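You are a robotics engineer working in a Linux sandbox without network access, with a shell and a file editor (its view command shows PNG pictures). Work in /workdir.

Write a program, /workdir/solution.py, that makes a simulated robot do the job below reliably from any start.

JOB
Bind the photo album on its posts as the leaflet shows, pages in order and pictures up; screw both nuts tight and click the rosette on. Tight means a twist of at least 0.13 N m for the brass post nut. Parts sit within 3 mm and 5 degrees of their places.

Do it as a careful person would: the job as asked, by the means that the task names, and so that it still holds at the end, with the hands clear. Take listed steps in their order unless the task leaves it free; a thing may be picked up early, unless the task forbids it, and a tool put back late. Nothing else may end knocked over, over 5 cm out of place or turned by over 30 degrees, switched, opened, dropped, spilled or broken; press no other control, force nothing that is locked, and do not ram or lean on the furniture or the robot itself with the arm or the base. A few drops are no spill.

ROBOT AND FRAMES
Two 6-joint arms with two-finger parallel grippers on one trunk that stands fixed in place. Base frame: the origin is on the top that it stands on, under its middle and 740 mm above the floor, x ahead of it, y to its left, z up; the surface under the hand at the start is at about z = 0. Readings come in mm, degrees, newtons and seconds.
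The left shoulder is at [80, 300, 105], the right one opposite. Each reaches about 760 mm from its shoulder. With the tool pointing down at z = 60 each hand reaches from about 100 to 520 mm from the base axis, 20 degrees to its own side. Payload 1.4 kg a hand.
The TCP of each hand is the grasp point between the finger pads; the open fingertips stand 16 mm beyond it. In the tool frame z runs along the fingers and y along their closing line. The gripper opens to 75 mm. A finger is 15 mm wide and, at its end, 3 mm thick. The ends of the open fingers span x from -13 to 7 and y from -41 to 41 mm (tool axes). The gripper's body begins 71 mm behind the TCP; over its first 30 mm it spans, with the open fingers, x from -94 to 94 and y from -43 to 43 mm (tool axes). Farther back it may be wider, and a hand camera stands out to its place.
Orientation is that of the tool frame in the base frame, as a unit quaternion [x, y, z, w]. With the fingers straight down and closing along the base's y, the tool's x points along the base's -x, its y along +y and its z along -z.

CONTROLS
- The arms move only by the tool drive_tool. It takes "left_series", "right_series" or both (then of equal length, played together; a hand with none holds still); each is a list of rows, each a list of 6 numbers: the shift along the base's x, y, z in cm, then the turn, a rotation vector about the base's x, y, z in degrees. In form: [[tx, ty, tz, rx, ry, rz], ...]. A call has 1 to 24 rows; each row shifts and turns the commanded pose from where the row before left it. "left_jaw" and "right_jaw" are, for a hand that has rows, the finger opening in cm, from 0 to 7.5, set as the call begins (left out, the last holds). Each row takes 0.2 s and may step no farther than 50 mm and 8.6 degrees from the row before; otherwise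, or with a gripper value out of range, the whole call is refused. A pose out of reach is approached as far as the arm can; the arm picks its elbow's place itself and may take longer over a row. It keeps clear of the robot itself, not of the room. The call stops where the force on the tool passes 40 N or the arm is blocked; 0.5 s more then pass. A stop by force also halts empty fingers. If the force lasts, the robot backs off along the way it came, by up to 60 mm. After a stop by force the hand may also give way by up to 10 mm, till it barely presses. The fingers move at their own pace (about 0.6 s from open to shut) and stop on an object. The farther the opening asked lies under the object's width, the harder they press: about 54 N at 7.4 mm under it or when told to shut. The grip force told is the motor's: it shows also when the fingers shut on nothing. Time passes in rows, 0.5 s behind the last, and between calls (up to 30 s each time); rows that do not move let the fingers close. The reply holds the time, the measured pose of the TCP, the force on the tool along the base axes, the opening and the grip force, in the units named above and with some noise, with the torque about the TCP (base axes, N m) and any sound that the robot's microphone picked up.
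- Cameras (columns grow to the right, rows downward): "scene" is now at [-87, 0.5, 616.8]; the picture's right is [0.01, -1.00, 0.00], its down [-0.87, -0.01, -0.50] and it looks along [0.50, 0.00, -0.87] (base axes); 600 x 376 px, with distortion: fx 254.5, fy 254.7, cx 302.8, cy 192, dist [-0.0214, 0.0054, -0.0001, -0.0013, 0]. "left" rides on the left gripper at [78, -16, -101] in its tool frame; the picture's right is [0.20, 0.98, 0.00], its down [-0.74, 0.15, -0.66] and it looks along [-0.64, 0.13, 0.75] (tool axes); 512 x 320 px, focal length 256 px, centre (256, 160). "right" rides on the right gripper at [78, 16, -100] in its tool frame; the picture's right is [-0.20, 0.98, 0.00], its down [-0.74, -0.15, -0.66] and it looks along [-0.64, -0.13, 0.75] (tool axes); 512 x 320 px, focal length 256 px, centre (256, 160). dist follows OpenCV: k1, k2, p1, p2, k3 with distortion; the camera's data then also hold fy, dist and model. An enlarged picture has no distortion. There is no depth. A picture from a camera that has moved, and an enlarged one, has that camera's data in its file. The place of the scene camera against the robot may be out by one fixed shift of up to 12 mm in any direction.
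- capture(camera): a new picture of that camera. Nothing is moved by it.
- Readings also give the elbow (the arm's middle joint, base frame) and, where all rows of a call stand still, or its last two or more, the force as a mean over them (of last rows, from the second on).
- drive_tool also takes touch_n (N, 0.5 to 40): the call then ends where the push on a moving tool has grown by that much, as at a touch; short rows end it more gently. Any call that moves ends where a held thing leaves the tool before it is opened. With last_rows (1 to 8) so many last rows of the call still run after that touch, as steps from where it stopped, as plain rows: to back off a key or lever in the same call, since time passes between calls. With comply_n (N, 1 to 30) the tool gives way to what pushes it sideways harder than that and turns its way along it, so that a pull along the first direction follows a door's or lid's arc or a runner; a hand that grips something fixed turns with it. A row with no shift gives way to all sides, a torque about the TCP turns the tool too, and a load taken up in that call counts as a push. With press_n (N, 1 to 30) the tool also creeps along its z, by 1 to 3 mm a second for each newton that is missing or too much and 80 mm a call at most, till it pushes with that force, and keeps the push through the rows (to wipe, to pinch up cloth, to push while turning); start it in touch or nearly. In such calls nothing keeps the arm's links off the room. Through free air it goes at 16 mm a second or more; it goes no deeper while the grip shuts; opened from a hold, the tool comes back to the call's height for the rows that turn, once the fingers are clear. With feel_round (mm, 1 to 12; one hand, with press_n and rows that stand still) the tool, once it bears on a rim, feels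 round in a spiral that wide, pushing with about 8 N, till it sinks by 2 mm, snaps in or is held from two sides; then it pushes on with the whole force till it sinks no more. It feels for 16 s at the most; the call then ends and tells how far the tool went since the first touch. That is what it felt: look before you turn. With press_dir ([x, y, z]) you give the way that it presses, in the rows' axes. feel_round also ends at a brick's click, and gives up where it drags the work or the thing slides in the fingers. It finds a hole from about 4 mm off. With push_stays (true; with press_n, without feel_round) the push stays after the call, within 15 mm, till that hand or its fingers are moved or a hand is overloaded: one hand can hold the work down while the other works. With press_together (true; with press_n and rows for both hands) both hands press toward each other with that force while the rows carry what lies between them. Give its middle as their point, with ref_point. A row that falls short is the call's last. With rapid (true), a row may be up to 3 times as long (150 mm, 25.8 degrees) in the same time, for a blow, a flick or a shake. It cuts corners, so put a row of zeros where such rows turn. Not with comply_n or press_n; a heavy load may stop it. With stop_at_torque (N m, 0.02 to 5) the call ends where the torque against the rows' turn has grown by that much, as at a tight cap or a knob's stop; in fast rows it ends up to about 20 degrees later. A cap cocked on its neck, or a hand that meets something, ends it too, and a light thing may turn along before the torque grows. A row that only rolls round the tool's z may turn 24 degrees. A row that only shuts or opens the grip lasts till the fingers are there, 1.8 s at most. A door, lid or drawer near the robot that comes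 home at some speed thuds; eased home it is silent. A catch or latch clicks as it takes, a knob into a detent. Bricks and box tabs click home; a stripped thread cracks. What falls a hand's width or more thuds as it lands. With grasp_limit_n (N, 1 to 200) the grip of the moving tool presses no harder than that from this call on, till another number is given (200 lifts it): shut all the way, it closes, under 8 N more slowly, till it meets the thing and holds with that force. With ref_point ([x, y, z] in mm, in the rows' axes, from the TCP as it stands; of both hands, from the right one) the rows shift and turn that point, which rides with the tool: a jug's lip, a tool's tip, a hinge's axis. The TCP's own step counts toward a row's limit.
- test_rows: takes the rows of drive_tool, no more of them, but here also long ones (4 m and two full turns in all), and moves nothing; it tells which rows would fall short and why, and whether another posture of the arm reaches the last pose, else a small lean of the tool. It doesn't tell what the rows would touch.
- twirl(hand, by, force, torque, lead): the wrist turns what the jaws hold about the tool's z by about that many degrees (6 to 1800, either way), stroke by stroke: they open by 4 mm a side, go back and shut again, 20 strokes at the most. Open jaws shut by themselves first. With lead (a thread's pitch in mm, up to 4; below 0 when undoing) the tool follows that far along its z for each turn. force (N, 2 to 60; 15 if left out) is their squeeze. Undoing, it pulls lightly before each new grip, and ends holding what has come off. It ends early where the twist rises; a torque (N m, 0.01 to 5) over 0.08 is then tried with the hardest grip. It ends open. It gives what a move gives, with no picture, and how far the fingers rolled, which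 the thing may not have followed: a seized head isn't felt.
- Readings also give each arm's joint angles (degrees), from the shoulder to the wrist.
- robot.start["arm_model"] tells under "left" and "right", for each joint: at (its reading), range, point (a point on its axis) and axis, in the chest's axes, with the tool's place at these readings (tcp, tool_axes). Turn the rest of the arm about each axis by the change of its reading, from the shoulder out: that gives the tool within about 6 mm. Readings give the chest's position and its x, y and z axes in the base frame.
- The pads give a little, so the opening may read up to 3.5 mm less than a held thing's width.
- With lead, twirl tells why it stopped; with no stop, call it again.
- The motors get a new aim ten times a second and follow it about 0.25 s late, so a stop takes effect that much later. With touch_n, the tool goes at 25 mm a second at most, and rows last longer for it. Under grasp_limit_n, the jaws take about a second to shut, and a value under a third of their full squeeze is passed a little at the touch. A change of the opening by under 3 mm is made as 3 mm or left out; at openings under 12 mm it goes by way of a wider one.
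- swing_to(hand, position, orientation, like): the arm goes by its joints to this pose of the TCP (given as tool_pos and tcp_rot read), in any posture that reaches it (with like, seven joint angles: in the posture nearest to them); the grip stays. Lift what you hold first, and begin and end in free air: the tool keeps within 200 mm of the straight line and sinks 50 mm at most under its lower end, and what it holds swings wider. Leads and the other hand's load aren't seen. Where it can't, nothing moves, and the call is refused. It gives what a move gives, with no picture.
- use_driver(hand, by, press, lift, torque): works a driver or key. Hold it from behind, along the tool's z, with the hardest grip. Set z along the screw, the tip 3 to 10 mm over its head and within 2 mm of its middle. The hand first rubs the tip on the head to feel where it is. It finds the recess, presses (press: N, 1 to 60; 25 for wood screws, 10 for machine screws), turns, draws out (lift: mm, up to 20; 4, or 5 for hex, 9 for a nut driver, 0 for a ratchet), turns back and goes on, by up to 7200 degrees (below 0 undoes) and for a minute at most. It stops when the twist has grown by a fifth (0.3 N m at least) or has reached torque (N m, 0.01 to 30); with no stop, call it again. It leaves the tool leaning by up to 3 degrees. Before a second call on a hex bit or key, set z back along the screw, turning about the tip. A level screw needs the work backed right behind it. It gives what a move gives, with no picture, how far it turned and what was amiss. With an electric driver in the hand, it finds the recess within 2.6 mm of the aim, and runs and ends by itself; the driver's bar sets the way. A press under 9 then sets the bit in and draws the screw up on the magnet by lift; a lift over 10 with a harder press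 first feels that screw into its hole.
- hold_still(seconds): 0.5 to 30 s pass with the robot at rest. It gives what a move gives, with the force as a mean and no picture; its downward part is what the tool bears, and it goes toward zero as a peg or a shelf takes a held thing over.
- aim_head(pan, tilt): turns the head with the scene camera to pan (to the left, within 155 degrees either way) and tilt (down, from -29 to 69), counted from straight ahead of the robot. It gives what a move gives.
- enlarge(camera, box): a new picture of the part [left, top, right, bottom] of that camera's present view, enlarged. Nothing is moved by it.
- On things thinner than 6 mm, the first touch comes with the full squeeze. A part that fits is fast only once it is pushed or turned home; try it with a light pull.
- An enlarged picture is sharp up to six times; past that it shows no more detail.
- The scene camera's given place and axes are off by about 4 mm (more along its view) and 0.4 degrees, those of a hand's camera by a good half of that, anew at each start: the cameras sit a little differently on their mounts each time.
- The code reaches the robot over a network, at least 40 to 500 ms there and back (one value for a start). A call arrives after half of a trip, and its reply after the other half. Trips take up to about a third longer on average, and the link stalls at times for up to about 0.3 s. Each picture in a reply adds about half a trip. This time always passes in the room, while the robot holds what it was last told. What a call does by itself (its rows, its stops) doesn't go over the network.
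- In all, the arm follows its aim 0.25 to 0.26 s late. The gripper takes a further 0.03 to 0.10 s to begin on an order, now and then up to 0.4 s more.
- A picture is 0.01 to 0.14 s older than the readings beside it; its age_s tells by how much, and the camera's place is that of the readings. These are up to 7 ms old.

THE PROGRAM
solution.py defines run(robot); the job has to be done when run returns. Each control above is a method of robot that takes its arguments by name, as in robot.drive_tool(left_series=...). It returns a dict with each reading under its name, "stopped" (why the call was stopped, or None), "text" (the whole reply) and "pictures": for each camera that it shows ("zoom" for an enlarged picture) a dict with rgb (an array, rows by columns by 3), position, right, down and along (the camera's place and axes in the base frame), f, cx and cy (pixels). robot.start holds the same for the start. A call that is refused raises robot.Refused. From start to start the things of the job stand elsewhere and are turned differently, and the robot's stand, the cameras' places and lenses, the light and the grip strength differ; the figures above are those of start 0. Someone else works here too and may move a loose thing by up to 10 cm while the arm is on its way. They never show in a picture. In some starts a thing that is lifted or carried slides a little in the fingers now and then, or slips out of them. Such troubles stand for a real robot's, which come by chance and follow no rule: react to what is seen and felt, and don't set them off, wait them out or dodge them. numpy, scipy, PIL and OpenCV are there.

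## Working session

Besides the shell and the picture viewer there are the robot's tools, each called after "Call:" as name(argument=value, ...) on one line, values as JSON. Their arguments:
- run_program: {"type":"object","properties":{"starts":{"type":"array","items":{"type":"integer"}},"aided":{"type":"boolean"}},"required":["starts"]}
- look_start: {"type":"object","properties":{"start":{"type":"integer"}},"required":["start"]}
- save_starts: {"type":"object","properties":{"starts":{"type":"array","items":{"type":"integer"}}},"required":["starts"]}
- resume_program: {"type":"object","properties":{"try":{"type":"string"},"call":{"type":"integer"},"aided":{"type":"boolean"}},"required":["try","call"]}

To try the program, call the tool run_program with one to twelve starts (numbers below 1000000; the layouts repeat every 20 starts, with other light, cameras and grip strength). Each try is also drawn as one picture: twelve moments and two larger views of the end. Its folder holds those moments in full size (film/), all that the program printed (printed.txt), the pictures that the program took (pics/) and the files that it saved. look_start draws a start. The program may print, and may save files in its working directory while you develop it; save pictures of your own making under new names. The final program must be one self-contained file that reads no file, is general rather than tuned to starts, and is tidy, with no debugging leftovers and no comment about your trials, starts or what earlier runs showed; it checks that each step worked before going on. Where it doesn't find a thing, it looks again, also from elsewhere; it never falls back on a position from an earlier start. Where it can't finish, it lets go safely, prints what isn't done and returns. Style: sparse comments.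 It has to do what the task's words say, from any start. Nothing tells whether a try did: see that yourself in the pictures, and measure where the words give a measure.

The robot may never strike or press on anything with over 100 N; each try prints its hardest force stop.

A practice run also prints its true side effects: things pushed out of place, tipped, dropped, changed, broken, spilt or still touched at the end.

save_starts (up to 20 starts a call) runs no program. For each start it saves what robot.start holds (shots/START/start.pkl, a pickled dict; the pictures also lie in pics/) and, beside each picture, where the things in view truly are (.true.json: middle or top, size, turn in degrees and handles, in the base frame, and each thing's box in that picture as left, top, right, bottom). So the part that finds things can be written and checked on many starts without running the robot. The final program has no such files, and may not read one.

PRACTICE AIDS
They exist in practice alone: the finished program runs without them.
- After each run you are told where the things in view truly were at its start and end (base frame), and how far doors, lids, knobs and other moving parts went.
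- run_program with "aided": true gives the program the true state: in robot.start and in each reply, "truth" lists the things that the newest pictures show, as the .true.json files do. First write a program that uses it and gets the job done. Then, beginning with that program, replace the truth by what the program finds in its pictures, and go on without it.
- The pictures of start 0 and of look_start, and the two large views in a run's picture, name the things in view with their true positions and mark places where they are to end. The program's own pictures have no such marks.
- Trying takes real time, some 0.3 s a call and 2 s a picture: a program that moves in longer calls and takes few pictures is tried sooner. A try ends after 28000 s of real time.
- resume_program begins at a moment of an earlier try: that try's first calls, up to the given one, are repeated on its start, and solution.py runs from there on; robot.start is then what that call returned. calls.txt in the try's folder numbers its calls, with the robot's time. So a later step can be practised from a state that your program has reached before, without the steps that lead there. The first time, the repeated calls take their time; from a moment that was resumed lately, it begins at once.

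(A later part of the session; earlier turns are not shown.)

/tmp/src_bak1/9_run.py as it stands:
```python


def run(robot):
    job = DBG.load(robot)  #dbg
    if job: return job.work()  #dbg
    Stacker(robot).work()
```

```bash
cd /workdir && cat src/1_geom.py src/3_arm.py src/4_job.py
```

```text
"""Binds the photo album: threads pages, spacers and cover on the posts, screws both nuts down, clicks the rosette on.

Lengths are in mm, poses are 4 x 4 matrices in the base frame. A flat part's origin is the middle of its
underside, with x toward its holes; a round part's origin is the middle of its underside, with z as its axis.
"""
from functools import lru_cache
from itertools import product

import cv2
import numpy as np
from scipy.spatial.transform import Rotation

LEAFLET = ['blue', 'spacer', 'yellow', 'spacer', 'pink', 'spacer', 'green', 'spacer', 'orange', 'spacer', 'cover']
TABLE, MAT, RAILS = 0.0, 9.0, 19.0
POSTS = np.array([[20.0, -50.0], [20.0, 50.0]])
POST_TOP, SHOULDER = 56.0, 44.5
STUD, STUD_HEIGHT = np.array([-7.0, 0.0]), 6.0
FINGERTIP = 16.0
UP = np.array([0.0, 0.0, 1.0])


class Trouble(Exception):
    pass


def unit(v):
    return v / (np.linalg.norm(v, axis=-1, keepdims=True) + 1e-12)


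def turn(vector):
    return cv2.Rodrigues(np.asarray(vector, float))[0]


def turn_of(R):
    return Rotation.from_matrix(R[:3, :3]).as_rotvec()


def pose(p=(0, 0, 0), R=np.eye(3)):
    T = np.eye(4)
    T[:3, :3], T[:3, 3] = R, p
    return T


def spin(x=0.0, y=0.0, z=0.0):
    return pose(R=turn(np.radians([x, y, z])))


def shift(x=0.0, y=0.0, z=0.0):
    return pose((x, y, z))


def inv(T):
    return pose(-T[:3, :3].T @ T[:3, 3], T[:3, :3].T)


def carry(T, points):
    return np.asarray(points, float) @ T[:3, :3].T + T[:3, 3]


def nudge(T, d):
    """Shifts a pose by d[:3] and turns it about its own origin by d[3:], both in base axes."""
    return pose(T[:3, 3] + d[:3], turn(d[3:]) @ T[:3, :3])


def between(A, B):
    return np.r_[B[:3, 3] - A[:3, 3], turn_of(B[:3, :3] @ A[:3, :3].T)]


def apart(A, B):
    d = between(A, B)
    return np.linalg.norm(d[:3]), np.degrees(np.linalg.norm(d[3:]))


def heading(T):
    return np.degrees(np.arctan2(T[1, 0], T[0, 0]))


def lean(T):
    return np.degrees(np.arccos(np.clip(T[2, 2], -1, 1)))


def level(T):
    return shift(*T[:3, 3]) @ spin(z=heading(T))


def pointing(yaw, tilt=0.0):
    """Tool orientation: fingers down, turned by yaw, then tilted about the closing line (below 0 lowers the camera)."""
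    return spin(z=yaw) @ spin(y=180) @ spin(y=tilt)


def spread(mm, degrees):
    """Covariance of a pose from its standard deviations."""
    return np.diag(np.r_[np.ones(3) * mm, np.radians(np.ones(3) * degrees)] ** 2)


def block(*ranges):
    return np.array(list(product(*ranges)), float)


def lathe(profile, at=(0, 0), n=32):
    a = np.arange(n) * 2 * np.pi / n
    return np.vstack([np.c_[at[0] + r * np.cos(a), at[1] + r * np.sin(a), np.full(n, z)] for r, z in profile])


JOINTS = [0, 1, 3, 4, 5, 6]
APEX = np.array([[2.0, -39.3, 17.0], [2.0, 39.3, 17.0]])
CAMERA = np.vstack([block((55, 100), (-42, 42), (-85, -135)), block((-10,), (-20, 20), (-110, -150))])
TIP = block((-7, 3.5), (0,), (16.5,))
TUCKED = np.radians([0, -15, 112, 66, 90, 0])
HOVER = 98.0


def hover(T):
    return shift(z=HOVER - T[2, 3]) @ T


def fingertips(gap):
    return np.vstack([TIP + (0, y, 0) for y in (-gap / 2, gap / 2)])


def gripper(gap):
    """Convex pieces of a hand, in its tool frame."""
    pieces = []
    for side in (-1, 1):
        h = gap / 2
        knee = np.vstack([block((-30, 5), (h,), (-10,)), block((-28, 3), (h + 9,), (-10,))])
        tip = block((-7, 4), (h, h + 3), (17,))
        root = np.vstack([block((-60, 8), (h,), (-62,)), block((-60,), (h,), (-37,)), block((-60, 3), (h + 29,), (-62, -48))])
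        pieces += [np.vstack([knee, tip]) * [1, side, 1], np.vstack([knee, root]) * [1, side, 1]]
    return pieces + [block((-80, 12), (-50, 50), (-56, -95)), block((-80, -9), (-36, 36), (-95, -190))]


@lru_cache
def skin(gap):
    """Points all over a hand with its camera."""
    t = np.linspace(0, 1, 9)[:, None, None, None]
    pieces = gripper(gap) + [CAMERA, block((-94, 94), (-43, 43), (-71, -101))]
    return np.unique(np.vstack([(piece[:, None] * t + piece * (1 - t)).reshape(-1, 3) for piece in pieces]).round(1), axis=0)


class Arm:
    """One arm, with a model of how its true pose differs from its readings, learnt from its camera.

    The error terms are: joint offsets (6), sag under gravity (6), the place of the arm's foot (6),
    the camera's seat on the hand (6) and the hand's seat on the wrist (3).
    """

    def __init__(self, robot, side):
        self.robot, self.side, self.sign = robot, side, 1 if side == 'left' else -1
        model, chest = robot.start['arm_model'][side], np.array(robot.start['chest position'])
        self.zero, self.limits = np.radians(model['at'])[JOINTS], np.radians(model['range'])[JOINTS]
        self.pivots, self.axes = np.array(model['point'])[JOINTS] + chest, unit(np.array(model['axis'])[JOINTS])
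        self.home = pose(model['tcp'] + chest, Rotation.from_matrix(np.array(model['tool_axes']).T).as_matrix())
        self.errors = np.zeros(27)
        self.doubt = np.diag(np.r_[np.radians([2.5] * 6 + [0, 0.1, 0.1, 0.4, 0.8, 0]), [6, 6, 3], np.radians([0.3] * 3),
                                   [2.0] * 3, np.radians([0.25] * 3), [3.0] * 3] ** 2)
        self.take(robot.start)
        picture = robot.start['pictures'][side]
        self.mount = inv(self.reading) @ picture_pose(picture)
        self.lens = picture['f'], np.array([picture['cx'], picture['cy']]), np.array(picture['rgb'].shape[1::-1])
        self.cast, self.fix, self.origin, self.views = np.zeros(2), np.eye(4), np.zeros(3), 0
        self.load = self.source = None

    def take(self, reply):
        side = self.side
        self.reading = pose(reply[side + '_tool_pos'], Rotation.from_quat(reply[side + '_tcp_rot']).as_matrix())
        self.q = np.radians(reply[side + '_joint angles'])[JOINTS]
        self.gap, self.force = reply[side + '_finger_gap'], np.array(reply[side + '_force'])
        self.twist = reply[side + '_torque'][2]
        return reply

    def chain(self, q):
        T, pivots, axes = np.eye(4), np.zeros((6, 3)), np.zeros((6, 3))
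        for i in range(6):
            pivots[i], axes[i] = carry(T, self.pivots[i]), T[:3, :3] @ self.axes[i]
            R = turn(self.axes[i] * (q[i] - self.zero[i]))
            T = T @ pose(self.pivots[i] - R @ self.pivots[i], R)
        return T @ self.home, pivots, axes

    def warp(self, q, errors=None):
        """What has to be put before a read pose to give the true one."""
        errors = self.errors if errors is None else errors
        T, pivots, axes = self.chain(q)
        centres = np.vstack([(pivots[1:4] + pivots[2:5]) / 2, pivots[5], (2 * pivots[5] + T[:3, 3]) / 3])
        weights = np.array([0.015, 0.010, 0.0045, 0.004, 0.009])
        torque = np.array([(np.cross(UP, centres - pivots[i]) @ axes[i] * weights)[max(i - 1, 0):].sum() for i in range(6)])
        bent = self.chain(q + errors[:6] + errors[6:12] * (torque - [0, 8.5, 5.8, 0, 0, 0]))[0]
        foot = shift(*self.pivots[0])
        return nudge(foot, errors[12:18]) @ inv(foot) @ bent @ shift(*errors[24:27]) @ inv(T)

    def seat(self, errors=None):
        return nudge(self.mount, (self.errors if errors is None else errors)[18:24])

    @property
    def T(self):
        return self.fix @ self.warp(self.q) @ self.reading

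    def learn(self, residual, noise):
        """Kalman update of the error terms from a function that gives what a measurement misses by."""
        r = residual(self.errors)
        J = np.array([(r - residual(self.errors + 1e-4 * e)) / 1e-4 for e in np.eye(len(self.errors))]).T
        gain = self.doubt @ J.T @ np.linalg.inv(J @ self.doubt @ J.T + noise)
        self.errors = self.errors + gain @ r
        self.doubt = self.doubt - gain @ J @ self.doubt
        self.origin = (self.warp(self.zero) @ self.home - self.home)[:3, 3]

    def learn_camera(self, T, cov):
        DBG.log('cam', self.side, 'miss', between(self.warp(self.q) @ self.reading, T @ inv(self.seat())) * [1, 1, 1, 57.3, 57.3, 57.3], 'sd', np.sqrt(np.diag(cov))[:3])  #dbg
        self.learn(lambda e: between(self.warp(self.q, e) @ self.reading @ self.seat(e), T), cov + spread(0.8, 0.2))
        self.fix = T @ inv(self.warp(self.q) @ self.reading @ self.seat())
        self.views += 1

    def learn_fingers(self, views):
        """Finds the open fingertips, which stay put while the background changes, and so the camera's seat."""
        f, centre, _ = self.lens
        light = cv2.resize(np.mean([v.rgb.mean(2) for v in views], 0), None, fx=4, fy=4, interpolation=cv2.INTER_CUBIC)

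        def expected(errors):
            q = carry(inv(self.seat(errors)), APEX)
            return q[:, :2] / q[:, 2:] * f + centre

        tips = []
        for u, v in (expected(np.zeros(27)) * 4).astype(int):
            patch = light[v - 64:v + 80, u - 64:u + 64]
            dark, bright = np.percentile(patch[-30:], 8), np.median(patch[:30])
            count, labels = cv2.connectedComponents((patch < 0.55 * dark + 0.45 * bright).astype(np.uint8))
            rows, columns = np.nonzero(labels == 1 + np.bincount(labels[-1], minlength=count + 1)[1:].argmax())
            if bright < 1.3 * dark or len(rows) < 500 or rows.min() < 4:
                return False
            tips.append([(u - 63.5 + columns[rows < rows.min() + 10].mean()) / 4, (v - 64 + rows.min()) / 4])
        miss = np.array(tips) - expected(np.zeros(27))
        DBG.log('fingers', self.side, miss.ravel())  #dbg
        if np.abs(miss[0] - miss[1]).max() > 7:
            return False
        self.learn(lambda e: (tips - expected(e)).ravel(), np.eye(4) * 0.5 ** 2)
        return True

    def joints(self, T, q):
        """The joint angles near q that give a pose by the arm's plain geometry, or None."""
        for _ in range(30):
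            at, pivots, axes = self.chain(q)
            miss = between(at, T) * [1, 1, 1, 200, 200, 200]
            if np.abs(miss).max() < 0.01:
                return q
            J = np.vstack([np.cross(axes, at[:3, 3] - pivots).T, 200 * axes.T])
            d = np.linalg.solve(J.T @ J + 20 * np.eye(6), J.T @ miss)
            q = np.clip(q + d * min(1, 0.5 / np.abs(d).max()), self.limits[:, 0] - 0.3, self.limits[:, 1] + 0.3)
        return None

    def solve(self, T, seed=None):
        """Joint readings that put the tool truly at T, or None."""
        q = self.facing(T[:3, 3]) if seed is None else seed
        for _ in range(2):
            q = None if q is None else self.joints(inv(self.warp(q)) @ T, q)
        return q

    def facing(self, point):
        q = np.radians([0, 15, 100, 60, 90, 0])
        d = point - self.pivots[0]
        q[0] = np.arctan2(d[1], d[0]) * self.axes[0, 2]
        return q

    def room(self, q):
        """Degrees left to a stretched elbow or a joint limit: of the readings, or the hard one just beyond it."""
        def margin(q, beyond):
            if q is None:
                return -90.0
            return np.degrees(min(np.r_[q - self.limits[:, 0], self.limits[:, 1] - q].min() + beyond, (q[2] - 0.3) / 2))

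        room = margin(q, 0)
        if room < 0:
            return room
        return min(room, margin(self.joints(shift(*-self.origin) @ self.warp(q) @ self.chain(q)[0], q), 0.035))

    def within_reach(self, T):
        """The pose, drawn in toward the arm's foot as far as that is needed."""
        inward = unit((self.pivots[0] - T[:3, 3]) * [1, 1, 0])
        for mm in range(0, 100, 8):
            if self.room(self.solve(shift(*inward * mm) @ T)) > 2.5:
                return shift(*inward * mm) @ T
        return T

    def rows(self, poses):
        steps = [between(a, b) for a, b in zip([self.reading] + poses[:-1], poses)]
        return [[float(v) for v in np.r_[d[:3] / 10, np.degrees(d[3:])]] for d in steps]

    def drive(self, rows, jaw=None, **options):
        if jaw is not None:
            options[self.side + '_jaw'] = float(np.clip(jaw, 0, 75)) / 10
            self.load = None
        for i in range(0, len(rows), 24):
            reply = self.take(self.robot.drive_tool(**{self.side + '_series': rows[i:i + 24]}, **options))
            DBG.reply(self, reply)  #dbg
            if self.load and self.gap < 6:
                lost, self.load = self.load, None
                raise Trouble(f'the {lost.kind} part slipped out of the fingers')
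            if reply['stopped'] or 'out of reach' in reply['text']:
                break
        return reply

    def reach(self, readings, jaw=None, **options):
        """Drives through read poses. If something holds the hand up, the command is taken back to where it got."""
        reply = self.drive(self.rows(readings), jaw, **options)
        mm, degrees = apart(self.reading, readings[-1])
        if mm > 7 or degrees > 2.5: DBG.log('short', self.side, mm, degrees, self.force)  #dbg
        if (mm > 16 or degrees > 5) and not reply['stopped'] and 'out of reach' not in reply['text']:
            self.slide(between(readings[-1], self.reading))
            raise Trouble(f'the {self.side} hand is held up')
        return reply

    def rest(self):
        return self.take(self.robot.hold_still(seconds=0.5))

    def jaw(self, opening, **options):
        return self.drive([[0.0] * 6] * 2, opening, **options)

    def grip(self, thing, width):
        """Shuts the fingers on a part and tells by their opening whether they have it."""
        self.jaw(0, grasp_limit_n=40)
        DBG.log('gripped', thing.kind, self.gap, self.force)  #dbg
        if abs(self.gap + 1 - width) < 4:
            self.load, self.source = thing, self.T
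        return self.load is thing

    def release(self):
        self.jaw(self.gap + 16)

    def rise(self):
        if self.T[2, 3] < HOVER - 5:
            self.move(self.within_reach(hover(self.T)))

    def set_down(self, T):
        """Lowers what the fingers hold to a tool pose, or till it touches, and leaves it there."""
        self.move(shift(z=14) @ T, pace=20)
        self.move(shift(z=6) @ T, pace=4)
        self.slide(np.r_[0, 0, T[2, 3] - 1.5 - self.T[2, 3], 0, 0, 0], pace=2, touch_n=10)
        DBG.log('set down', between(T, self.T) * DEG, self.force)  #dbg
        self.release()
        self.rest()
        self.rise()

    def put_back(self):
        self.travel(self.within_reach(hover(self.source)))
        self.set_down(shift(z=1) @ self.source)

    def follow(self, way, jaw=None, **options):
        """Moves the command through a series of shifts and turns (base axes), each counted from where it stands."""
        back = self.warp(self.q)[:3, :3].T
        steps = np.diff(np.vstack([way, way[-1], way[-1]]), axis=0, prepend=0)
        return self.drive(np.c_[steps[:, :3] @ back.T / 10, np.degrees(steps[:, 3:] @ back.T)].tolist(), jaw, **options)

    def slide(self, d, pace=15.0, jaw=None, **options):
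        n = int(max(1, np.ceil(np.linalg.norm(d[:3]) / pace), np.ceil(np.degrees(np.linalg.norm(d[3:])) / 6)))
        return self.follow(np.outer(np.arange(1, n + 1) / n, d), jaw, **options)

    def move(self, T, pace=15.0, jaw=None, within=None, **options):
< truncated lines 357-361 >
... is None:
                raise Trouble('a pose is out of reach')
            d = between(self.reading, inv(self.warp(q)) @ goal)
            n = int(max(1, np.ceil(np.linalg.norm(d[:3]) / pace), np.ceil(np.degrees(np.linalg.norm(d[3:])) / 6)))
            reply = self.reach([nudge(self.reading, d * min(1, (i + 1) / n)) for i in range(n + 1)], jaw, **options)
            mm, degrees = apart(self.T, T)
            if reply['stopped'] or within is None or (mm < within and degrees < within) or self.force[2] > 12:
                break
        return reply

    def trace(self, poses, jaw=None, catch_up=True, **options):
        """Takes the tool through true poses; without `catch_up` only by their steps, as suits a hand that is held."""
        q, readings = self.q, []
        for T in poses:
            q = self.solve(inv(self.fix) @ T, q)
            if q is None:
                raise Trouble('a pose is out of reach')
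            readings.append(inv(self.warp(q)) @ inv(self.fix) @ T)
        rows = np.array(self.rows(readings))
        return self.drive((rows[1:] + catch_up * rows[0] / len(rows[1:])).tolist(), jaw, **options)

    def path(self, q):
        qs = [self.q + (q - self.q) * t for t in np.linspace(0, 1, 200)]
        poses = [self.chain(k)[0] for k in qs]
        cost = np.cumsum([0] + [max(mm / 38, degrees / 7) for mm, degrees in map(apart, poses[:-1], poses[1:])])
        n = int(np.ceil(cost[-1])) + 1
        marks = np.r_[0.5, np.ones(n - 2), 0.5].cumsum() / (n - 1) if n > 2 else np.arange(1, n + 1) / n
        low = min(poses[0][2, 3], poses[-1][2, 3])
        poses = [self.chain(self.q + (q - self.q) * t)[0] for t in np.interp(marks * cost[-1], cost, np.linspace(0, 1, 200))]
        return [shift(z=max(0, low - T[2, 3])) @ T for T in poses]

    def allows(self, poses):
        """Asks the robot whether the tool gets to the first pose and on through the others without meeting it."""
        qs = [self.solve(T) for T in poses]
        if any(q is None for q in qs):
            return False
        way = self.path(qs[0])
        way = way[::-1][::len(way) // 12 + 1][::-1] + [self.chain(q)[0] for q in qs[1:]]
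        try:
            return 'fall short' not in self.robot.test_rows(**{self.side + '_series': self.rows(way)})['text']
        except self.robot.Refused:
            return False

    def sweep(self, q, jaw=None):
        """Takes the joints evenly to these readings."""
        self.fix = np.eye(4)
        for _ in range(3):
            reply = self.reach(self.path(q), jaw)
            if reply['stopped']:
                raise Trouble(f'the {self.side} arm was stopped on its way: {reply["stopped"]}')
            if apart(self.reading, self.chain(q)[0])[0] < 15 and np.abs(self.q - q).max() < 0.1:
                return
        raise Trouble(f'the {self.side} arm does not get where it should')

    def travel(self, T, jaw=None):
        q = self.solve(T)
        if self.room(q) < 0:
            raise Trouble('a pose is out of reach')
        if self.outward() > 40 and self.outward(q) < 30:
            self.park(20)
        self.sweep(q, jaw)

    def outward(self, q=None):
        return np.degrees((self.q if q is None else q)[0]) * self.axes[0, 2] * self.sign

    def park(self, degrees=20):
        """Folds the arm over its foot, turned outward."""
        q = TUCKED.copy()
        q[0] = np.radians(degrees) * self.axes[0, 2] * self.sign
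        if np.abs(self.q - q).max() < 0.05:
            return
        if np.abs(self.q - q)[1:3].max() > 0.3 and degrees > self.outward() + 25:
            self.sweep(np.r_[self.q[0] + (q[0] - self.q[0]) * 0.2, q[1:]])
        self.sweep(q)

    def look(self, points=None, most=4.0):
        """A view from this hand's camera, enlarged on the points if there are any."""
        if points is None:
            picture = self.robot.capture(camera=self.side)['pictures'][self.side]
        else:
            box = frame(self.T @ self.seat(), *self.lens, points, most)
            picture = self.robot.enlarge(camera=self.side, box=box)['pictures']['zoom']
        self.reading = picture_pose(picture) @ inv(self.mount)
        view = View(picture, Thing('camera', self.T @ self.seat()), self.cast)
        self.mask(view, 2 if points is None else 4)
        return view

    def mask(self, view, margin=4):
        T = self.T
        foreign = np.linalg.norm(view.camera.p - carry(T, self.mount[:3, 3])) > 40
        for piece in gripper(self.gap) + [CAMERA] * int(foreign):
            view.hide(carry(T, piece), margin)

    def aimed(self, point, azimuth, elevation, distance):
        """The tool pose whose camera looks at a point from that side."""
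        seat = self.seat()
        x, _, z = seat[:3, 2]
        tilt = np.degrees(np.arcsin(min(1, np.sin(np.radians(elevation)) / np.hypot(x, z))) - np.arctan2(z, -x))
        axis = (pointing(0, tilt) @ seat)[:3, 2]
        T = pointing(azimuth + 180 - np.degrees(np.arctan2(axis[1], axis[0])), tilt)
        return shift(*(point - carry(T @ seat, (0, 0, distance)))) @ T


LYING = spread((8, 8, 0.05), (0.02, 0.02, 6))
BOARD = ((-154, 208), (-282, 282))


def around(thing, margin):
    points = thing.points()
    return block(*zip(points.min(0) - margin, points.max(0) + margin))


class Job:
    def __init__(self, robot):
        self.robot, self.head = robot, Head(robot)
        self.arms = [Arm(robot, 'left'), Arm(robot, 'right')]
        self.loose, self.stack, self.rounds, self.fitted = [], [], [], []
        self.back = self.posts = self.board = self.fixtures = None
        self.hold = self.eye = self.placer = None
        self.disturbed, self.done = False, 0

    def other(self, arm):
        return self.arms[1 - self.arms.index(arm)]

    def landmarks(self):
        return self.loose + [self.stack[-1] if self.stack else self.back, self.posts]

    def inside_mat(self, point):
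        """How far inside the mat's edge a point lies."""
        x, y, _ = carry(inv(self.board), point)
        return min(x - BOARD[0][0], BOARD[0][1] - x, y - BOARD[1][0], BOARD[1][1] - y)

    def heights(self, *without):
        """A plan of how high things stand on and round the board, in cells of 2 mm, each thing with a margin."""
        things = [t for t in self.loose + self.stack + self.rounds + self.fitted + [self.posts] if t not in without]
        plan = np.zeros((500, 700), np.float32)
        for points in sorted(self.fixtures + [carry(t.T, p) for t in things for _, p in t.shapes], key=lambda p: p[:, 2].max()):
            hull = cv2.convexHull(self.cells(points)[:, ::-1].copy())
            cv2.fillConvexPoly(plan, hull, points[:, 2].max())
            cv2.polylines(plan, [hull], True, points[:, 2].max(), 2)
        x, y = np.mgrid[-500:500:2, -700:700:2]
        leaflet, neighbours = 1.6 * (x - BOARD[0][1]) + 5, 45.0 * (np.abs(y) > BOARD[1][1] + 30)
        return np.maximum(plan, np.maximum(leaflet, neighbours))

    def cells(self, points):
        return np.clip(carry(inv(self.board), points)[:, :2] / 2 + (250, 350), 0, (499, 699)).round().astype(np.int32)

    def clearance(self, plan, T, hand):
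        """By how much the points of a hand stay over the plan; its body is given more room than its fingers."""
        points = carry(T, hand)
        return (points[:, 2] - plan[tuple(self.cells(points).T)] - 3 * (hand[:, 2] < -20)).min()

    def confirm(self, thing, views, play=spread((8, 8, 8), (0.5, 0.5, 6))):
        """Fits a rough find in an enlarged scene picture and tells whether it is what it seemed."""
        view = next((v for v in views if v.sees(around(thing, 6)).all()), None)
        if view is None:
            view = self.head.look(around(thing, 12))
            views.append(view)
        fit = Fit([view], [thing], {thing: play}, (6, 3, 1.5, 1))
        DBG.log('confirm', thing.kind, thing.p, heading(thing.T), fit.count(), fit.edges[0].holes)  #dbg
        return fit.holds(share=0.55) and (thing.kind == 'back' or max(fit.edges[0].holes, default=0) > 0.4)

    def lay(self, thing, z):
        """Slides a flat part along the scene camera's line of sight till it lies level at that height."""
        eye = self.head.camera.p
        thing.T = shift(*(eye + (thing.p - eye) * (z - eye[2]) / (thing.p[2] - eye[2]))) @ spin(z=heading(thing.T))

    def survey(self):
        """Finds the album and the flat parts, and corrects the scene camera by their known sizes."""
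        for arm in self.arms:
            arm.park(80)
        for pan in (12, 35, -15):
            self.head.aim(pan, 55)
            xs, ys = (150, 560), (-330 + 8 * (pan - 12), 600 + 8 * (pan - 12))
            wide = self.head.look(block(xs, ys, (MAT,)))
            self.head.cast[:] = colour_cast(wide, xs, ys)
            views, self.loose = [], []
            self.back = next((t for t in spot_flat(wide, 'back', xs, ys, MAT, 4) if self.has_posts(t, views)), None)
            if self.back is None:
                continue
            xs, ys = self.back.p[0] + np.array([-220, 200]), self.back.p[1] + np.array([-300, 300])
            wide = self.head.look(block(xs, ys, (MAT,)))
            for kind in sorted(set(LEAFLET)):
                for thing in spot_flat(wide, kind, xs, ys, RAILS, LEAFLET.count(kind) + 3):
                    wanted = sum(t.kind == kind for t in self.loose) < LEAFLET.count(kind)
                    if wanted and np.linalg.norm(thing.p - self.back.p) > 40 and self.confirm(thing, views):
                        self.loose.append(thing)
            if len(self.loose) >= 6:
                break
        else:
            raise Trouble('the album and its parts were not found')
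        things = self.loose + [self.back]
        for thing in things:
            self.lay(thing, MAT if thing is self.back else RAILS)
        was = self.head.camera.T  #dbg
        Fit(views, things, {self.head.camera: spread((0.1, 0.1, 10), (0.5, 0.5, 0.01)), **{t: LYING for t in things}}, (3, 2, 1, 1))
        self.posts = Thing('posts', self.back.T.copy())
        Fit(views, [self.posts], {self.posts: spread((2, 2, 0.01), (0.01, 0.01, 1))}, (2, 1, 1))
        self.board = shift(z=-self.back.p[2]) @ level(self.back.T)
        self.fixtures = [carry(self.board, block(*BOARD, (MAT,))), carry(self.board, block((-37, 37), (-84, 84), (RAILS,)))]
        if len(self.loose) < len(LEAFLET):
            self.review()
        for thing in (t for t in self.loose if not t.astray):
            w = max(15, half_width(thing.kind) - 3)
            self.fixtures += [carry(thing.T, block((-w, w), (y - 4, y + 4), (0,))) for y in (-44, 44)]
        DBG.log('head', between(was, self.head.camera.T) * [1, 1, 1, 57.3, 57.3, 57.3], 'cast', self.head.cast)  #dbg
        for t in things + [self.posts]: DBG.log(t.kind, t.p, heading(t.T))  #dbg

    def review(self):
        """Checks that the loose flat parts still lie where they did, and looks for those that are missing."""
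        wanted = LEAFLET[len(self.stack):]
        xs, ys = self.back.p[0] + np.array([-260, 210]), self.back.p[1] + np.array([-340, 340])
        for degrees in (80, 20):
            for arm in self.arms:
                arm.park(degrees)
            views = []
            self.loose = [t for t in self.loose if not t.astray and self.confirm(t, views, spread((1, 1, 0.05), (0.02, 0.02, 1)))]
            wide = self.head.look(block(xs, ys, (MAT,)))
            for kind in sorted(set(wanted)):
                for thing in (t for z in (RAILS, MAT + 40) for t in spot_flat(wide, kind, xs, ys, z, 8)):
                    same = [t for t in self.loose if t.kind == kind]
                    if len(same) >= wanted.count(kind):
                        break
                    if self.confirm(thing, views, spread((10, 10, 15), (8, 8, 6))):
                        if all(np.linalg.norm((thing.p - t.p)[:2]) > 8 for t in same + [t for t in self.stack + [self.back] if HUES[t.kind] == HUES[kind]]):
                            thing.astray = lean(thing.T) > 3 or abs(thing.p[2] - RAILS) > 4
                            if not thing.astray:
                                self.lay(thing, RAILS)
                            self.loose.append(thing)
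                            DBG.log('astray', kind, thing.p, heading(thing.T), lean(thing.T), DBG.truth(self.robot, kind))  #dbg
            if len(self.loose) == len(wanted):
                return

    def has_posts(self, back, views):
        if not self.confirm(back, views):
            return False
        view = self.head.look(around(Thing('posts', back.T), 25))
        for T in (back.T, back.T @ spin(z=180)):
            posts = Thing('posts', T.copy())
            fit = Fit([view], [posts], {posts: spread((3, 3, 1), (0.1, 0.1, 1))}, (4, 2, 1))
            DBG.log('posts', posts.p, fit.count())  #dbg
            if fit.holds(hits=14, share=0.5):
                back.T = T
                views.append(view)
                return True
        return False

    def locate(self, arm, view, without=None):
        """Finds the true pose of a hand's camera from the things in its view, and lets the arm learn from it."""
        things = [t for t in self.landmarks() if t is not without]
        camera, guess = view.camera, view.camera.T
        for search in ([9] if arm.views == 0 else [0, 4]):
            camera.T = guess
            if search:
                swing_camera(view, things, search)
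            rough = search or arm.views < 4
            fit = Fit([view], things, {camera: spread(10, 3) if rough else spread(2, 0.5)}, (10, 6, 3, 1.5, 1) if rough else (4, 2, 1, 1))
            DBG.log('locate', arm.side, search, fit.count())  #dbg
            if fit.holds(hits=100, share=0.45):
                arm.learn_camera(camera.T, fit.covariance(camera))
                return True
        camera.T = guess
        return False

    def calibrate(self, arm):
        self.other(arm).park()
        views = []
        for x, y, yaw, tilt in ((0, 150, 90, -10), (-20, 90, 50, 0), (-60, 200, 10, -20), (10, 130, 105, 5), (-90, 100, 60, -30), (40, 160, 90, -25)):
            y = arm.sign * np.clip(arm.sign * self.back.p[1] + y, 10, 400)
            T = shift(self.back.p[0] + x, y, 135) @ pointing(-arm.sign * yaw, tilt)
            for _ in range(4):
                if arm.room(arm.solve(T)) > 3:
                    arm.travel(T, 75)
                    view = arm.look()
                    if not views:
                        arm.cast[:] = colour_cast(view, self.back.p[0] + np.array([-150, 180]), self.back.p[1] + np.array([-270, 270]))
                    self.locate(arm, view)
                    views.append(view)
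                    break
                T = shift(-25, 0, -5) @ T
        if arm.views < 2:
            raise Trouble(f'the {arm.side} hand camera does not recognise the board')
        arm.learn_fingers(views)
        DBG.log('errors', arm.side, np.degrees(arm.errors[:6]), arm.errors[12:15], arm.errors[18:21], arm.errors[24:], 'cast', arm.cast)  #dbg
```

```bash
cd /workdir && cat src/5_flat.py src/9_run.py
```

```text
class Stacker(Job):
    """Threads the flat parts on the posts. The scene camera and the idle hand's camera guide each one in."""

    def seat_height(self):
        return thickness('back') + sum(thickness(t.kind) for t in self.stack)

    def place(self, kind, z):
        """The pose of a part with its holes on the posts, its underside z above that of the back cover."""
        return self.posts.T @ shift(20.0 * (kind == 'spacer'), 0, z)

    def footing(self, kind):
        """How low the fingertips may go beside the next part: to the back cover's nest, the stack, or a photo."""
        return max(RAILS - MAT, self.seat_height() + 4 * (kind == 'spacer'))

    def grip_across(self, thing, plan, yaw, tilt, roll, offset):
        """A grip across a flat part's width that goes as deep as its surroundings allow: cost, pose on it, opening."""
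        R, width, choices = spin(y=roll) @ pointing(yaw, tilt), 2 * half_width(thing.kind), []
        depth = min(4, SHOULDER - 2 - self.footing(thing.kind)) + abs(roll) * width / 200
        tips = carry(R, TIP)
        G = shift(-tips[:, 0].mean(), offset - tips[:, 1].mean(), -depth - tips[:, 2].min()) @ R
        for spare in (20, 10):
            opening = min(75, width + spare)
            rise = max(0, 0.5 - self.clearance(plan, thing.T @ G, skin(opening)))
            cost = rise / 2 + 3 * max(0, rise - 5) + 20 / spare + abs(tilt) * (0.1 if tilt < 0 else 0.3) + abs(offset) * 0.15 + abs(roll)
            choices.append((cost, shift(z=min(rise, depth + 1)) @ G, opening))
        return min(choices, key=lambda c: c[0])

    def plan_flat(self, thing):
        """The best grip with which an arm can both take a flat part and thread it, as (arm, pose on it, opening)."""
        album = [self.place(thing.kind, z) for z in (POST_TOP + 16, self.seat_height() + 6)]
        plan, choices = self.heights(thing), []
        offsets = (0, -12, 12, -22, 22) + (() if thing.kind == 'spacer' else (-34, 34, -46, 46))
        ways = block((90, -90), (0, -10, -20, -28, 10, 20), (0, -5, 5), offsets)
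        for cost, G, opening, yaw in sorted((self.grip_across(thing, plan, *way) + (way[0],) for way in ways), key=lambda c: c[0]):
            for arm in self.arms:
                score, room, q = cost + 2 * (yaw * arm.sign > 0) - 0.005 * arm.sign * thing.p[1], 8.0, None
                best = min((c[0] for c in choices), default=np.inf)
                for T in [thing.T, shift(z=24) @ thing.T] + album:
                    if room >= 1 and score - room < best:
                        q = arm.solve(T @ G, q)
                        room = min(room, arm.room(q))
                if room >= 1 and score - room < best:
                    choices.append((score - room, arm, G, opening))
        if not choices:
            raise Trouble(f'the {thing.kind} part cannot be gripped where it lies')
        DBG.log('grips', thing.kind, choices[-1][1].side, choices[-1][0], choices[-1][2][:3, 3], heading(choices[-1][2]), 180 - lean(choices[-1][2]), choices[-1][3])  #dbg
        return choices[-1][1:]

    def lookout(self, arm):
        """A pose from which an arm's camera has the posts in sight from its own side."""
        middle = carry(self.posts.T, (20, 0, POST_TOP - 10))
        for azimuth, elevation, distance in ((110, 25, 400), (120, 23, 400), (125, 22, 380), (125, 22, 350), (135, 21, 350), (130, 21, 320)):
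            T = arm.aimed(middle, arm.sign * azimuth, elevation, distance)
            if arm.room(arm.solve(T)) > 3:
                return T
        raise Trouble(f'the {arm.side} hand cannot watch the posts')

    def watch(self, arm):
        T = self.lookout(arm)
        if apart(arm.T, T)[0] > 20:
            arm.travel(T, 75)
            arm.rest()
            self.locate(arm, arm.look())
            self.eye = Thing('camera', arm.T @ arm.seat())

    def make_way(self, arm, point):
        """Keeps the idle arm clear of work at a point: at its lookout if that is far enough, else folded away."""
        if np.linalg.norm((self.lookout(arm)[:3, 3] - point)[:2]) > 300:
            self.watch(arm)
        else:
            arm.park()

    def stereo(self, holder, points):
        watcher = self.other(holder)
        views = [self.head.look(points), watcher.look(points, 6)]
        views[1].camera = self.eye
        for view in views:
            holder.mask(view)
        return views

    def sight_posts(self, holder):
        """Ties the watching camera to the scene camera by what both see of the album."""
        watcher = self.other(holder)
        self.eye = Thing('camera', watcher.T @ watcher.seat())
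        top = self.stack[-1] if self.stack else self.back
        views = self.stereo(holder, carry(self.posts.T, block((-32, 32), (-80, 80), (top.p[2] - MAT, POST_TOP + 10))))
        for view in views:
            for nut in self.fitted:
                view.hide(nut.points(), 2)
        Fit(views, [top, self.posts], {self.eye: spread(3, 0.3), top: spread((1, 1, 1), 0.3), self.posts: spread((1, 1, 0.005), (0.005, 0.005, 0.5))}, (4, 2))
        fit = Fit(views, [top, self.posts], {self.eye: spread(2, 0.1), top: spread(2, 1), self.posts: spread((1, 1, 0.005), (0.005, 0.005, 0.5))}, (1.5, 1, 1))
        DBG.log('posts', self.posts.p, heading(self.posts.T), [fit.count(self.posts, v) for v in views], 'top', between(self.place(top.kind, 0), top.T) * DEG, [fit.count(top, v) for v in views])  #dbg
        if not all(fit.holds(top, view, 80, 0.4) if top.kind == 'cover' else fit.holds(self.posts, view, 12, 0.4) for view in views):
            raise Trouble('the posts are not in sight')

    def refind(self, arm, thing):
        """Measures a loose flat part with the hand's camera, and with the scene camera too if it is off its rails."""
        view = arm.look()
        self.locate(arm, view, thing)
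        was = thing.T  #dbg
        if thing.astray:
            above = self.head.look(around(thing, 12))
            arm.mask(above)
            Fit([view, above], [thing], {thing: spread(5, 5)}, (6, 3, 1.5))
        fit = Fit([view], [thing], {thing: spread((3, 3, 1), (0.3, 0.3, 2))}, (6, 3, 1.5, 1))
        DBG.log('refind', thing.kind, between(was, thing.T) * DEG, fit.count(), fit.edges[0].holes)  #dbg
        if not fit.holds(hits=50, share=0.5):
            raise Trouble(f'the {thing.kind} part has moved')

    def pick(self, kind):
        known = [t for t in self.loose if t.kind == kind]
        if not known:
            raise Trouble(f'no {kind} part is to be seen')
        thing = min(known, key=lambda t: (not t.astray, t.p[0]))
        for _ in range(1 + thing.astray):
            arm, G, opening = self.plan_flat(thing)
            high = arm.within_reach(shift(z=max(20, MAT + POST_TOP + 16 - thing.p[2])) @ thing.T @ G)
            self.make_way(self.other(arm), thing.p)
            arm.travel(high, opening)
            self.refind(arm, thing)
        arm.move(shift(z=18) @ thing.T @ G)
        self.refind(arm, thing)
        arm.move(thing.T @ G, pace=8, within=1.2)
        DBG.log('at grip', between(thing.T @ G, arm.T) * DEG, arm.force)  #dbg
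        if apart(arm.T, thing.T @ G)[0] > 5:
            raise Trouble(f'the fingers do not get round the {kind} part')
        if not arm.grip(thing, 2 * half_width(kind)):
            arm.jaw(opening)
            raise Trouble(f'the grip missed the {kind} part')
        self.loose.remove(thing)
        self.hold = inv(arm.T) @ thing.T
        arm.slide(np.r_[0, 0, 20, 0, 0, 0], pace=10)
        arm.move(high, pace=20)
        return arm

    def in_hand(self, arm, thing):
        view = arm.look()
        thing.T = arm.T @ self.hold
        fit = Fit([view], [thing], {thing: spread(3, 3)}, (6, 3, 1.5, 1))
        DBG.log('in hand', between(arm.T @ self.hold, thing.T) * DEG, fit.count(), arm.gap)  #dbg
        if not fit.holds(hits=40, share=0.45):
            raise Trouble(f'the {thing.kind} part is askew in the fingers')
        self.hold = inv(arm.T) @ thing.T

    def track(self, arm, thing, rough=False):
        """Measures the held part with both watching cameras."""
        for _ in range(3):
            thing.T = arm.T @ self.hold
            views = self.stereo(arm, around(thing, 8))
            fit = Fit(views, [thing], {thing: spread(3, 2)}, (5, 2.5, 1.2, 1) if rough else (2.5, 1.2, 1))
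            DBG.log('   track', between(arm.T @ self.hold, thing.T) * DEG, [fit.count(thing, v) for v in views], 'sd', np.sqrt(np.diag(fit.covariance(thing))) * DEG)  #dbg
            if all(fit.holds(thing, view, 30, 0.4) for view in views):
                self.hold = inv(arm.T) @ thing.T
                return True
            arm.rest()
            rough = True
        return False

    def misses(self, thing):
        """Each hole's place against its post's tip."""
        local = carry(inv(self.posts.T) @ thing.T, np.c_[holes(thing.kind), np.zeros(2)])
        return local - np.c_[POSTS, [POST_TOP] * 2]

    def step(self, arm, thing, goal):
        return between(arm.T, goal @ inv(thing.T) @ arm.T)

    def insert(self, arm, thing):
        """Lines the holes up over the tips and lowers the part in measured steps till the fingers are at the stack.
        Where it catches, on a tip or on the shoulder under the thread, it is lifted a little and centred again."""
        sent, stride, tolerance, catches = None, -99, 0.9, 0
        for _ in range(40):
            if catches > 6 or not self.track(arm, thing, abs(stride) > 8):
                break
            miss = self.misses(thing)
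            off, z = np.linalg.norm(miss[:, :2], axis=1).max(), miss[:, 2]
            if sent is None or (stride < -3 and (z.mean() < sent + 2.5 or z.min() > 1)):
                sent = z.mean()
            caught, on = z.mean() > sent + 2.5, z.max() < -1
            tips = carry(inv(thing.T) @ arm.T, fingertips(arm.gap))[:, 2].min()
            floor = min(self.footing(thing.kind) + 2 - min(tips, 0), SHOULDER - 2.5) - POST_TOP
            DBG.log('miss', miss.ravel(), lean(thing.T), arm.force, 'sent', sent, 'floor', floor, 'CAUGHT' * int(caught))  #dbg
            if z.max() + POST_TOP < SHOULDER + (-1 if catches < 4 else 1) and (caught or z.mean() < floor + 2):
                return arm.slide(np.r_[0, 0, z.mean() - sent, 0, 0, 0]) if caught else None
            gain, dither = 0.8, np.zeros(2)
            if caught:
                catches, tolerance = catches + on, 0.5 if on else 0.9
                aim, stride = z.mean(), z.mean() + 4 - sent
            elif off < tolerance and z.max() < 4.5 and np.ptp(z) < 3:
                aim = max(floor, min(z.mean(), 1) - 5 if z.max() > -3.8 else -17 if z.max() > -13 else z.mean() - 15)
                gain, tolerance, stride = 0.6, 2 if on else 1.3, aim - sent
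                dither = 0.5 * (catches > 1) * spin(z=140 * catches)[:2, 0]
            else:
                aim = z.mean() if on else 6 if off > 2 or z.max() > 10 else 2.5
                gain, tolerance, stride = 1.0 if off > 2 else 0.8, tolerance + (0.2 if on else 0.05), aim - z.mean()
            d = self.step(arm, thing, self.place(thing.kind, POST_TOP + z.mean()))
            d = d * [gain, gain, 1, 0.9, 0.9, gain] + np.r_[dither, stride, 0, 0, 0]
            arm.slide(d, pace=3 if abs(stride) < 8 else 5)
            sent += stride
        raise Trouble(f'the {thing.kind} part does not go on the posts')

    def beside(self, arm, T):
        return arm.within_reach(shift(0, 150 * arm.sign, self.posts.p[2] + POST_TOP + 35 - T[2, 3]) @ T)

    def thread(self, arm, thing):
        ready = self.place(thing.kind, POST_TOP + 16)
        arm.move(self.beside(arm, ready @ inv(self.hold)), pace=30)
        self.watch(self.other(arm))
        self.in_hand(arm, thing)
        self.sight_posts(arm)
        arm.move(ready @ inv(self.hold), pace=25)
        self.insert(arm, thing)
        arm.release()
        arm.move(shift(z=self.posts.p[2] + POST_TOP + 18 - thing.p[2]) @ arm.T)

    def hanging(self, arm, kind):
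        """The next part as both watching cameras see it on the posts, or None."""
        views = self.stereo(arm, carry(self.posts.T, block((-32, 32), (-80, 80), (0, POST_TOP + 10))))
        for z in np.arange(self.seat_height(), POST_TOP, 6):
            thing = Thing(kind, self.place(kind, z))
            fit = Fit(views, [thing], {thing: spread((1, 1, 3), (2, 4, 0.5))}, (4, 2, 1))
            DBG.log('hanging', z - self.seat_height(), between(self.place(kind, self.seat_height()), thing.T) * DEG, [fit.count(thing, v) for v in views])  #dbg
            if fit.holds(thing, views[0], 50, 0.4) and fit.holds(hits=110, share=0.45) and np.abs(self.misses(thing)[:, :2]).max() < 3:
                return thing
        return None

    def nearer(self):
        return min(self.arms, key=lambda a: np.linalg.norm(a.pivots[0] - self.posts.p))

    def tamp(self, thing):
        """Wipes a part that hangs on the posts to and fro with the shut fingertips, so that it centres and sinks."""
        arm, miss = self.nearer(), self.misses(thing)
        z = miss[:, 2] + POST_TOP
        self.watch(self.other(arm))
        y = np.clip(10 * (z[1] - z[0]), -20, 20)
        T = self.posts.T @ shift(21.5, y, z.max() + thickness(thing.kind) + 5) @ pointing(-90 * arm.sign, -10) @ shift(2, 0, -FINGERTIP)
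        arm.travel(arm.within_reach(hover(T)), 0)
        self.locate(arm, arm.look())
        arm.move(T, within=1.5)
        toward = unit(-miss.mean(0) * [1, 1, 0])
        way = np.vstack([np.outer([0, 0, 0, 2, 4, 6, 4, 2, 0, -2, -4, -2], toward), np.outer([0, 2, 4, 2, 0, -2, -4, -2, 0], np.cross(UP, toward))])
        arm.follow(np.c_[way, 0 * way], press_n=3, press_dir=[0, 0, -1])
        DBG.log('tamp', between(T, arm.T) * DEG, arm.force)  #dbg
        arm.slide(np.r_[0, 0, 25, 0, 0, 0])
        arm.rise()
        return arm

    def seated(self, arm, kind):
        """Tells whether the next part is on the stack; one that hangs on the posts is pushed down first."""
        for _ in range(4):
            arm.travel(self.beside(arm, self.posts.T @ pointing(-90 * arm.sign)), 75)
            self.watch(self.other(arm))
            thing = self.hanging(arm, kind)
            if thing is None:
                return False
            if self.misses(thing)[:, 2].max() + POST_TOP - self.seat_height() < 3:
                thing.T = self.place(kind, self.seat_height())
                self.stack.append(thing)
                return True
            self.placer = arm = self.tamp(thing)
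        raise Trouble(f'the {kind} part sticks on the posts')

    def add(self, kind):
        arm = next((arm for arm in self.arms if arm.load), None)
        if arm is None and self.disturbed:
            if self.placer and self.seated(self.placer, kind):
                return
            self.review()
        self.placer = arm = arm or self.pick(kind)
        self.thread(arm, arm.load)
        if not self.seated(arm, kind):
            raise Trouble(f'the {kind} part is not on the posts')


def run(robot):
    job = DBG.load(robot)  #dbg
    if job: return job.work()  #dbg
    Binder(robot).work()
```

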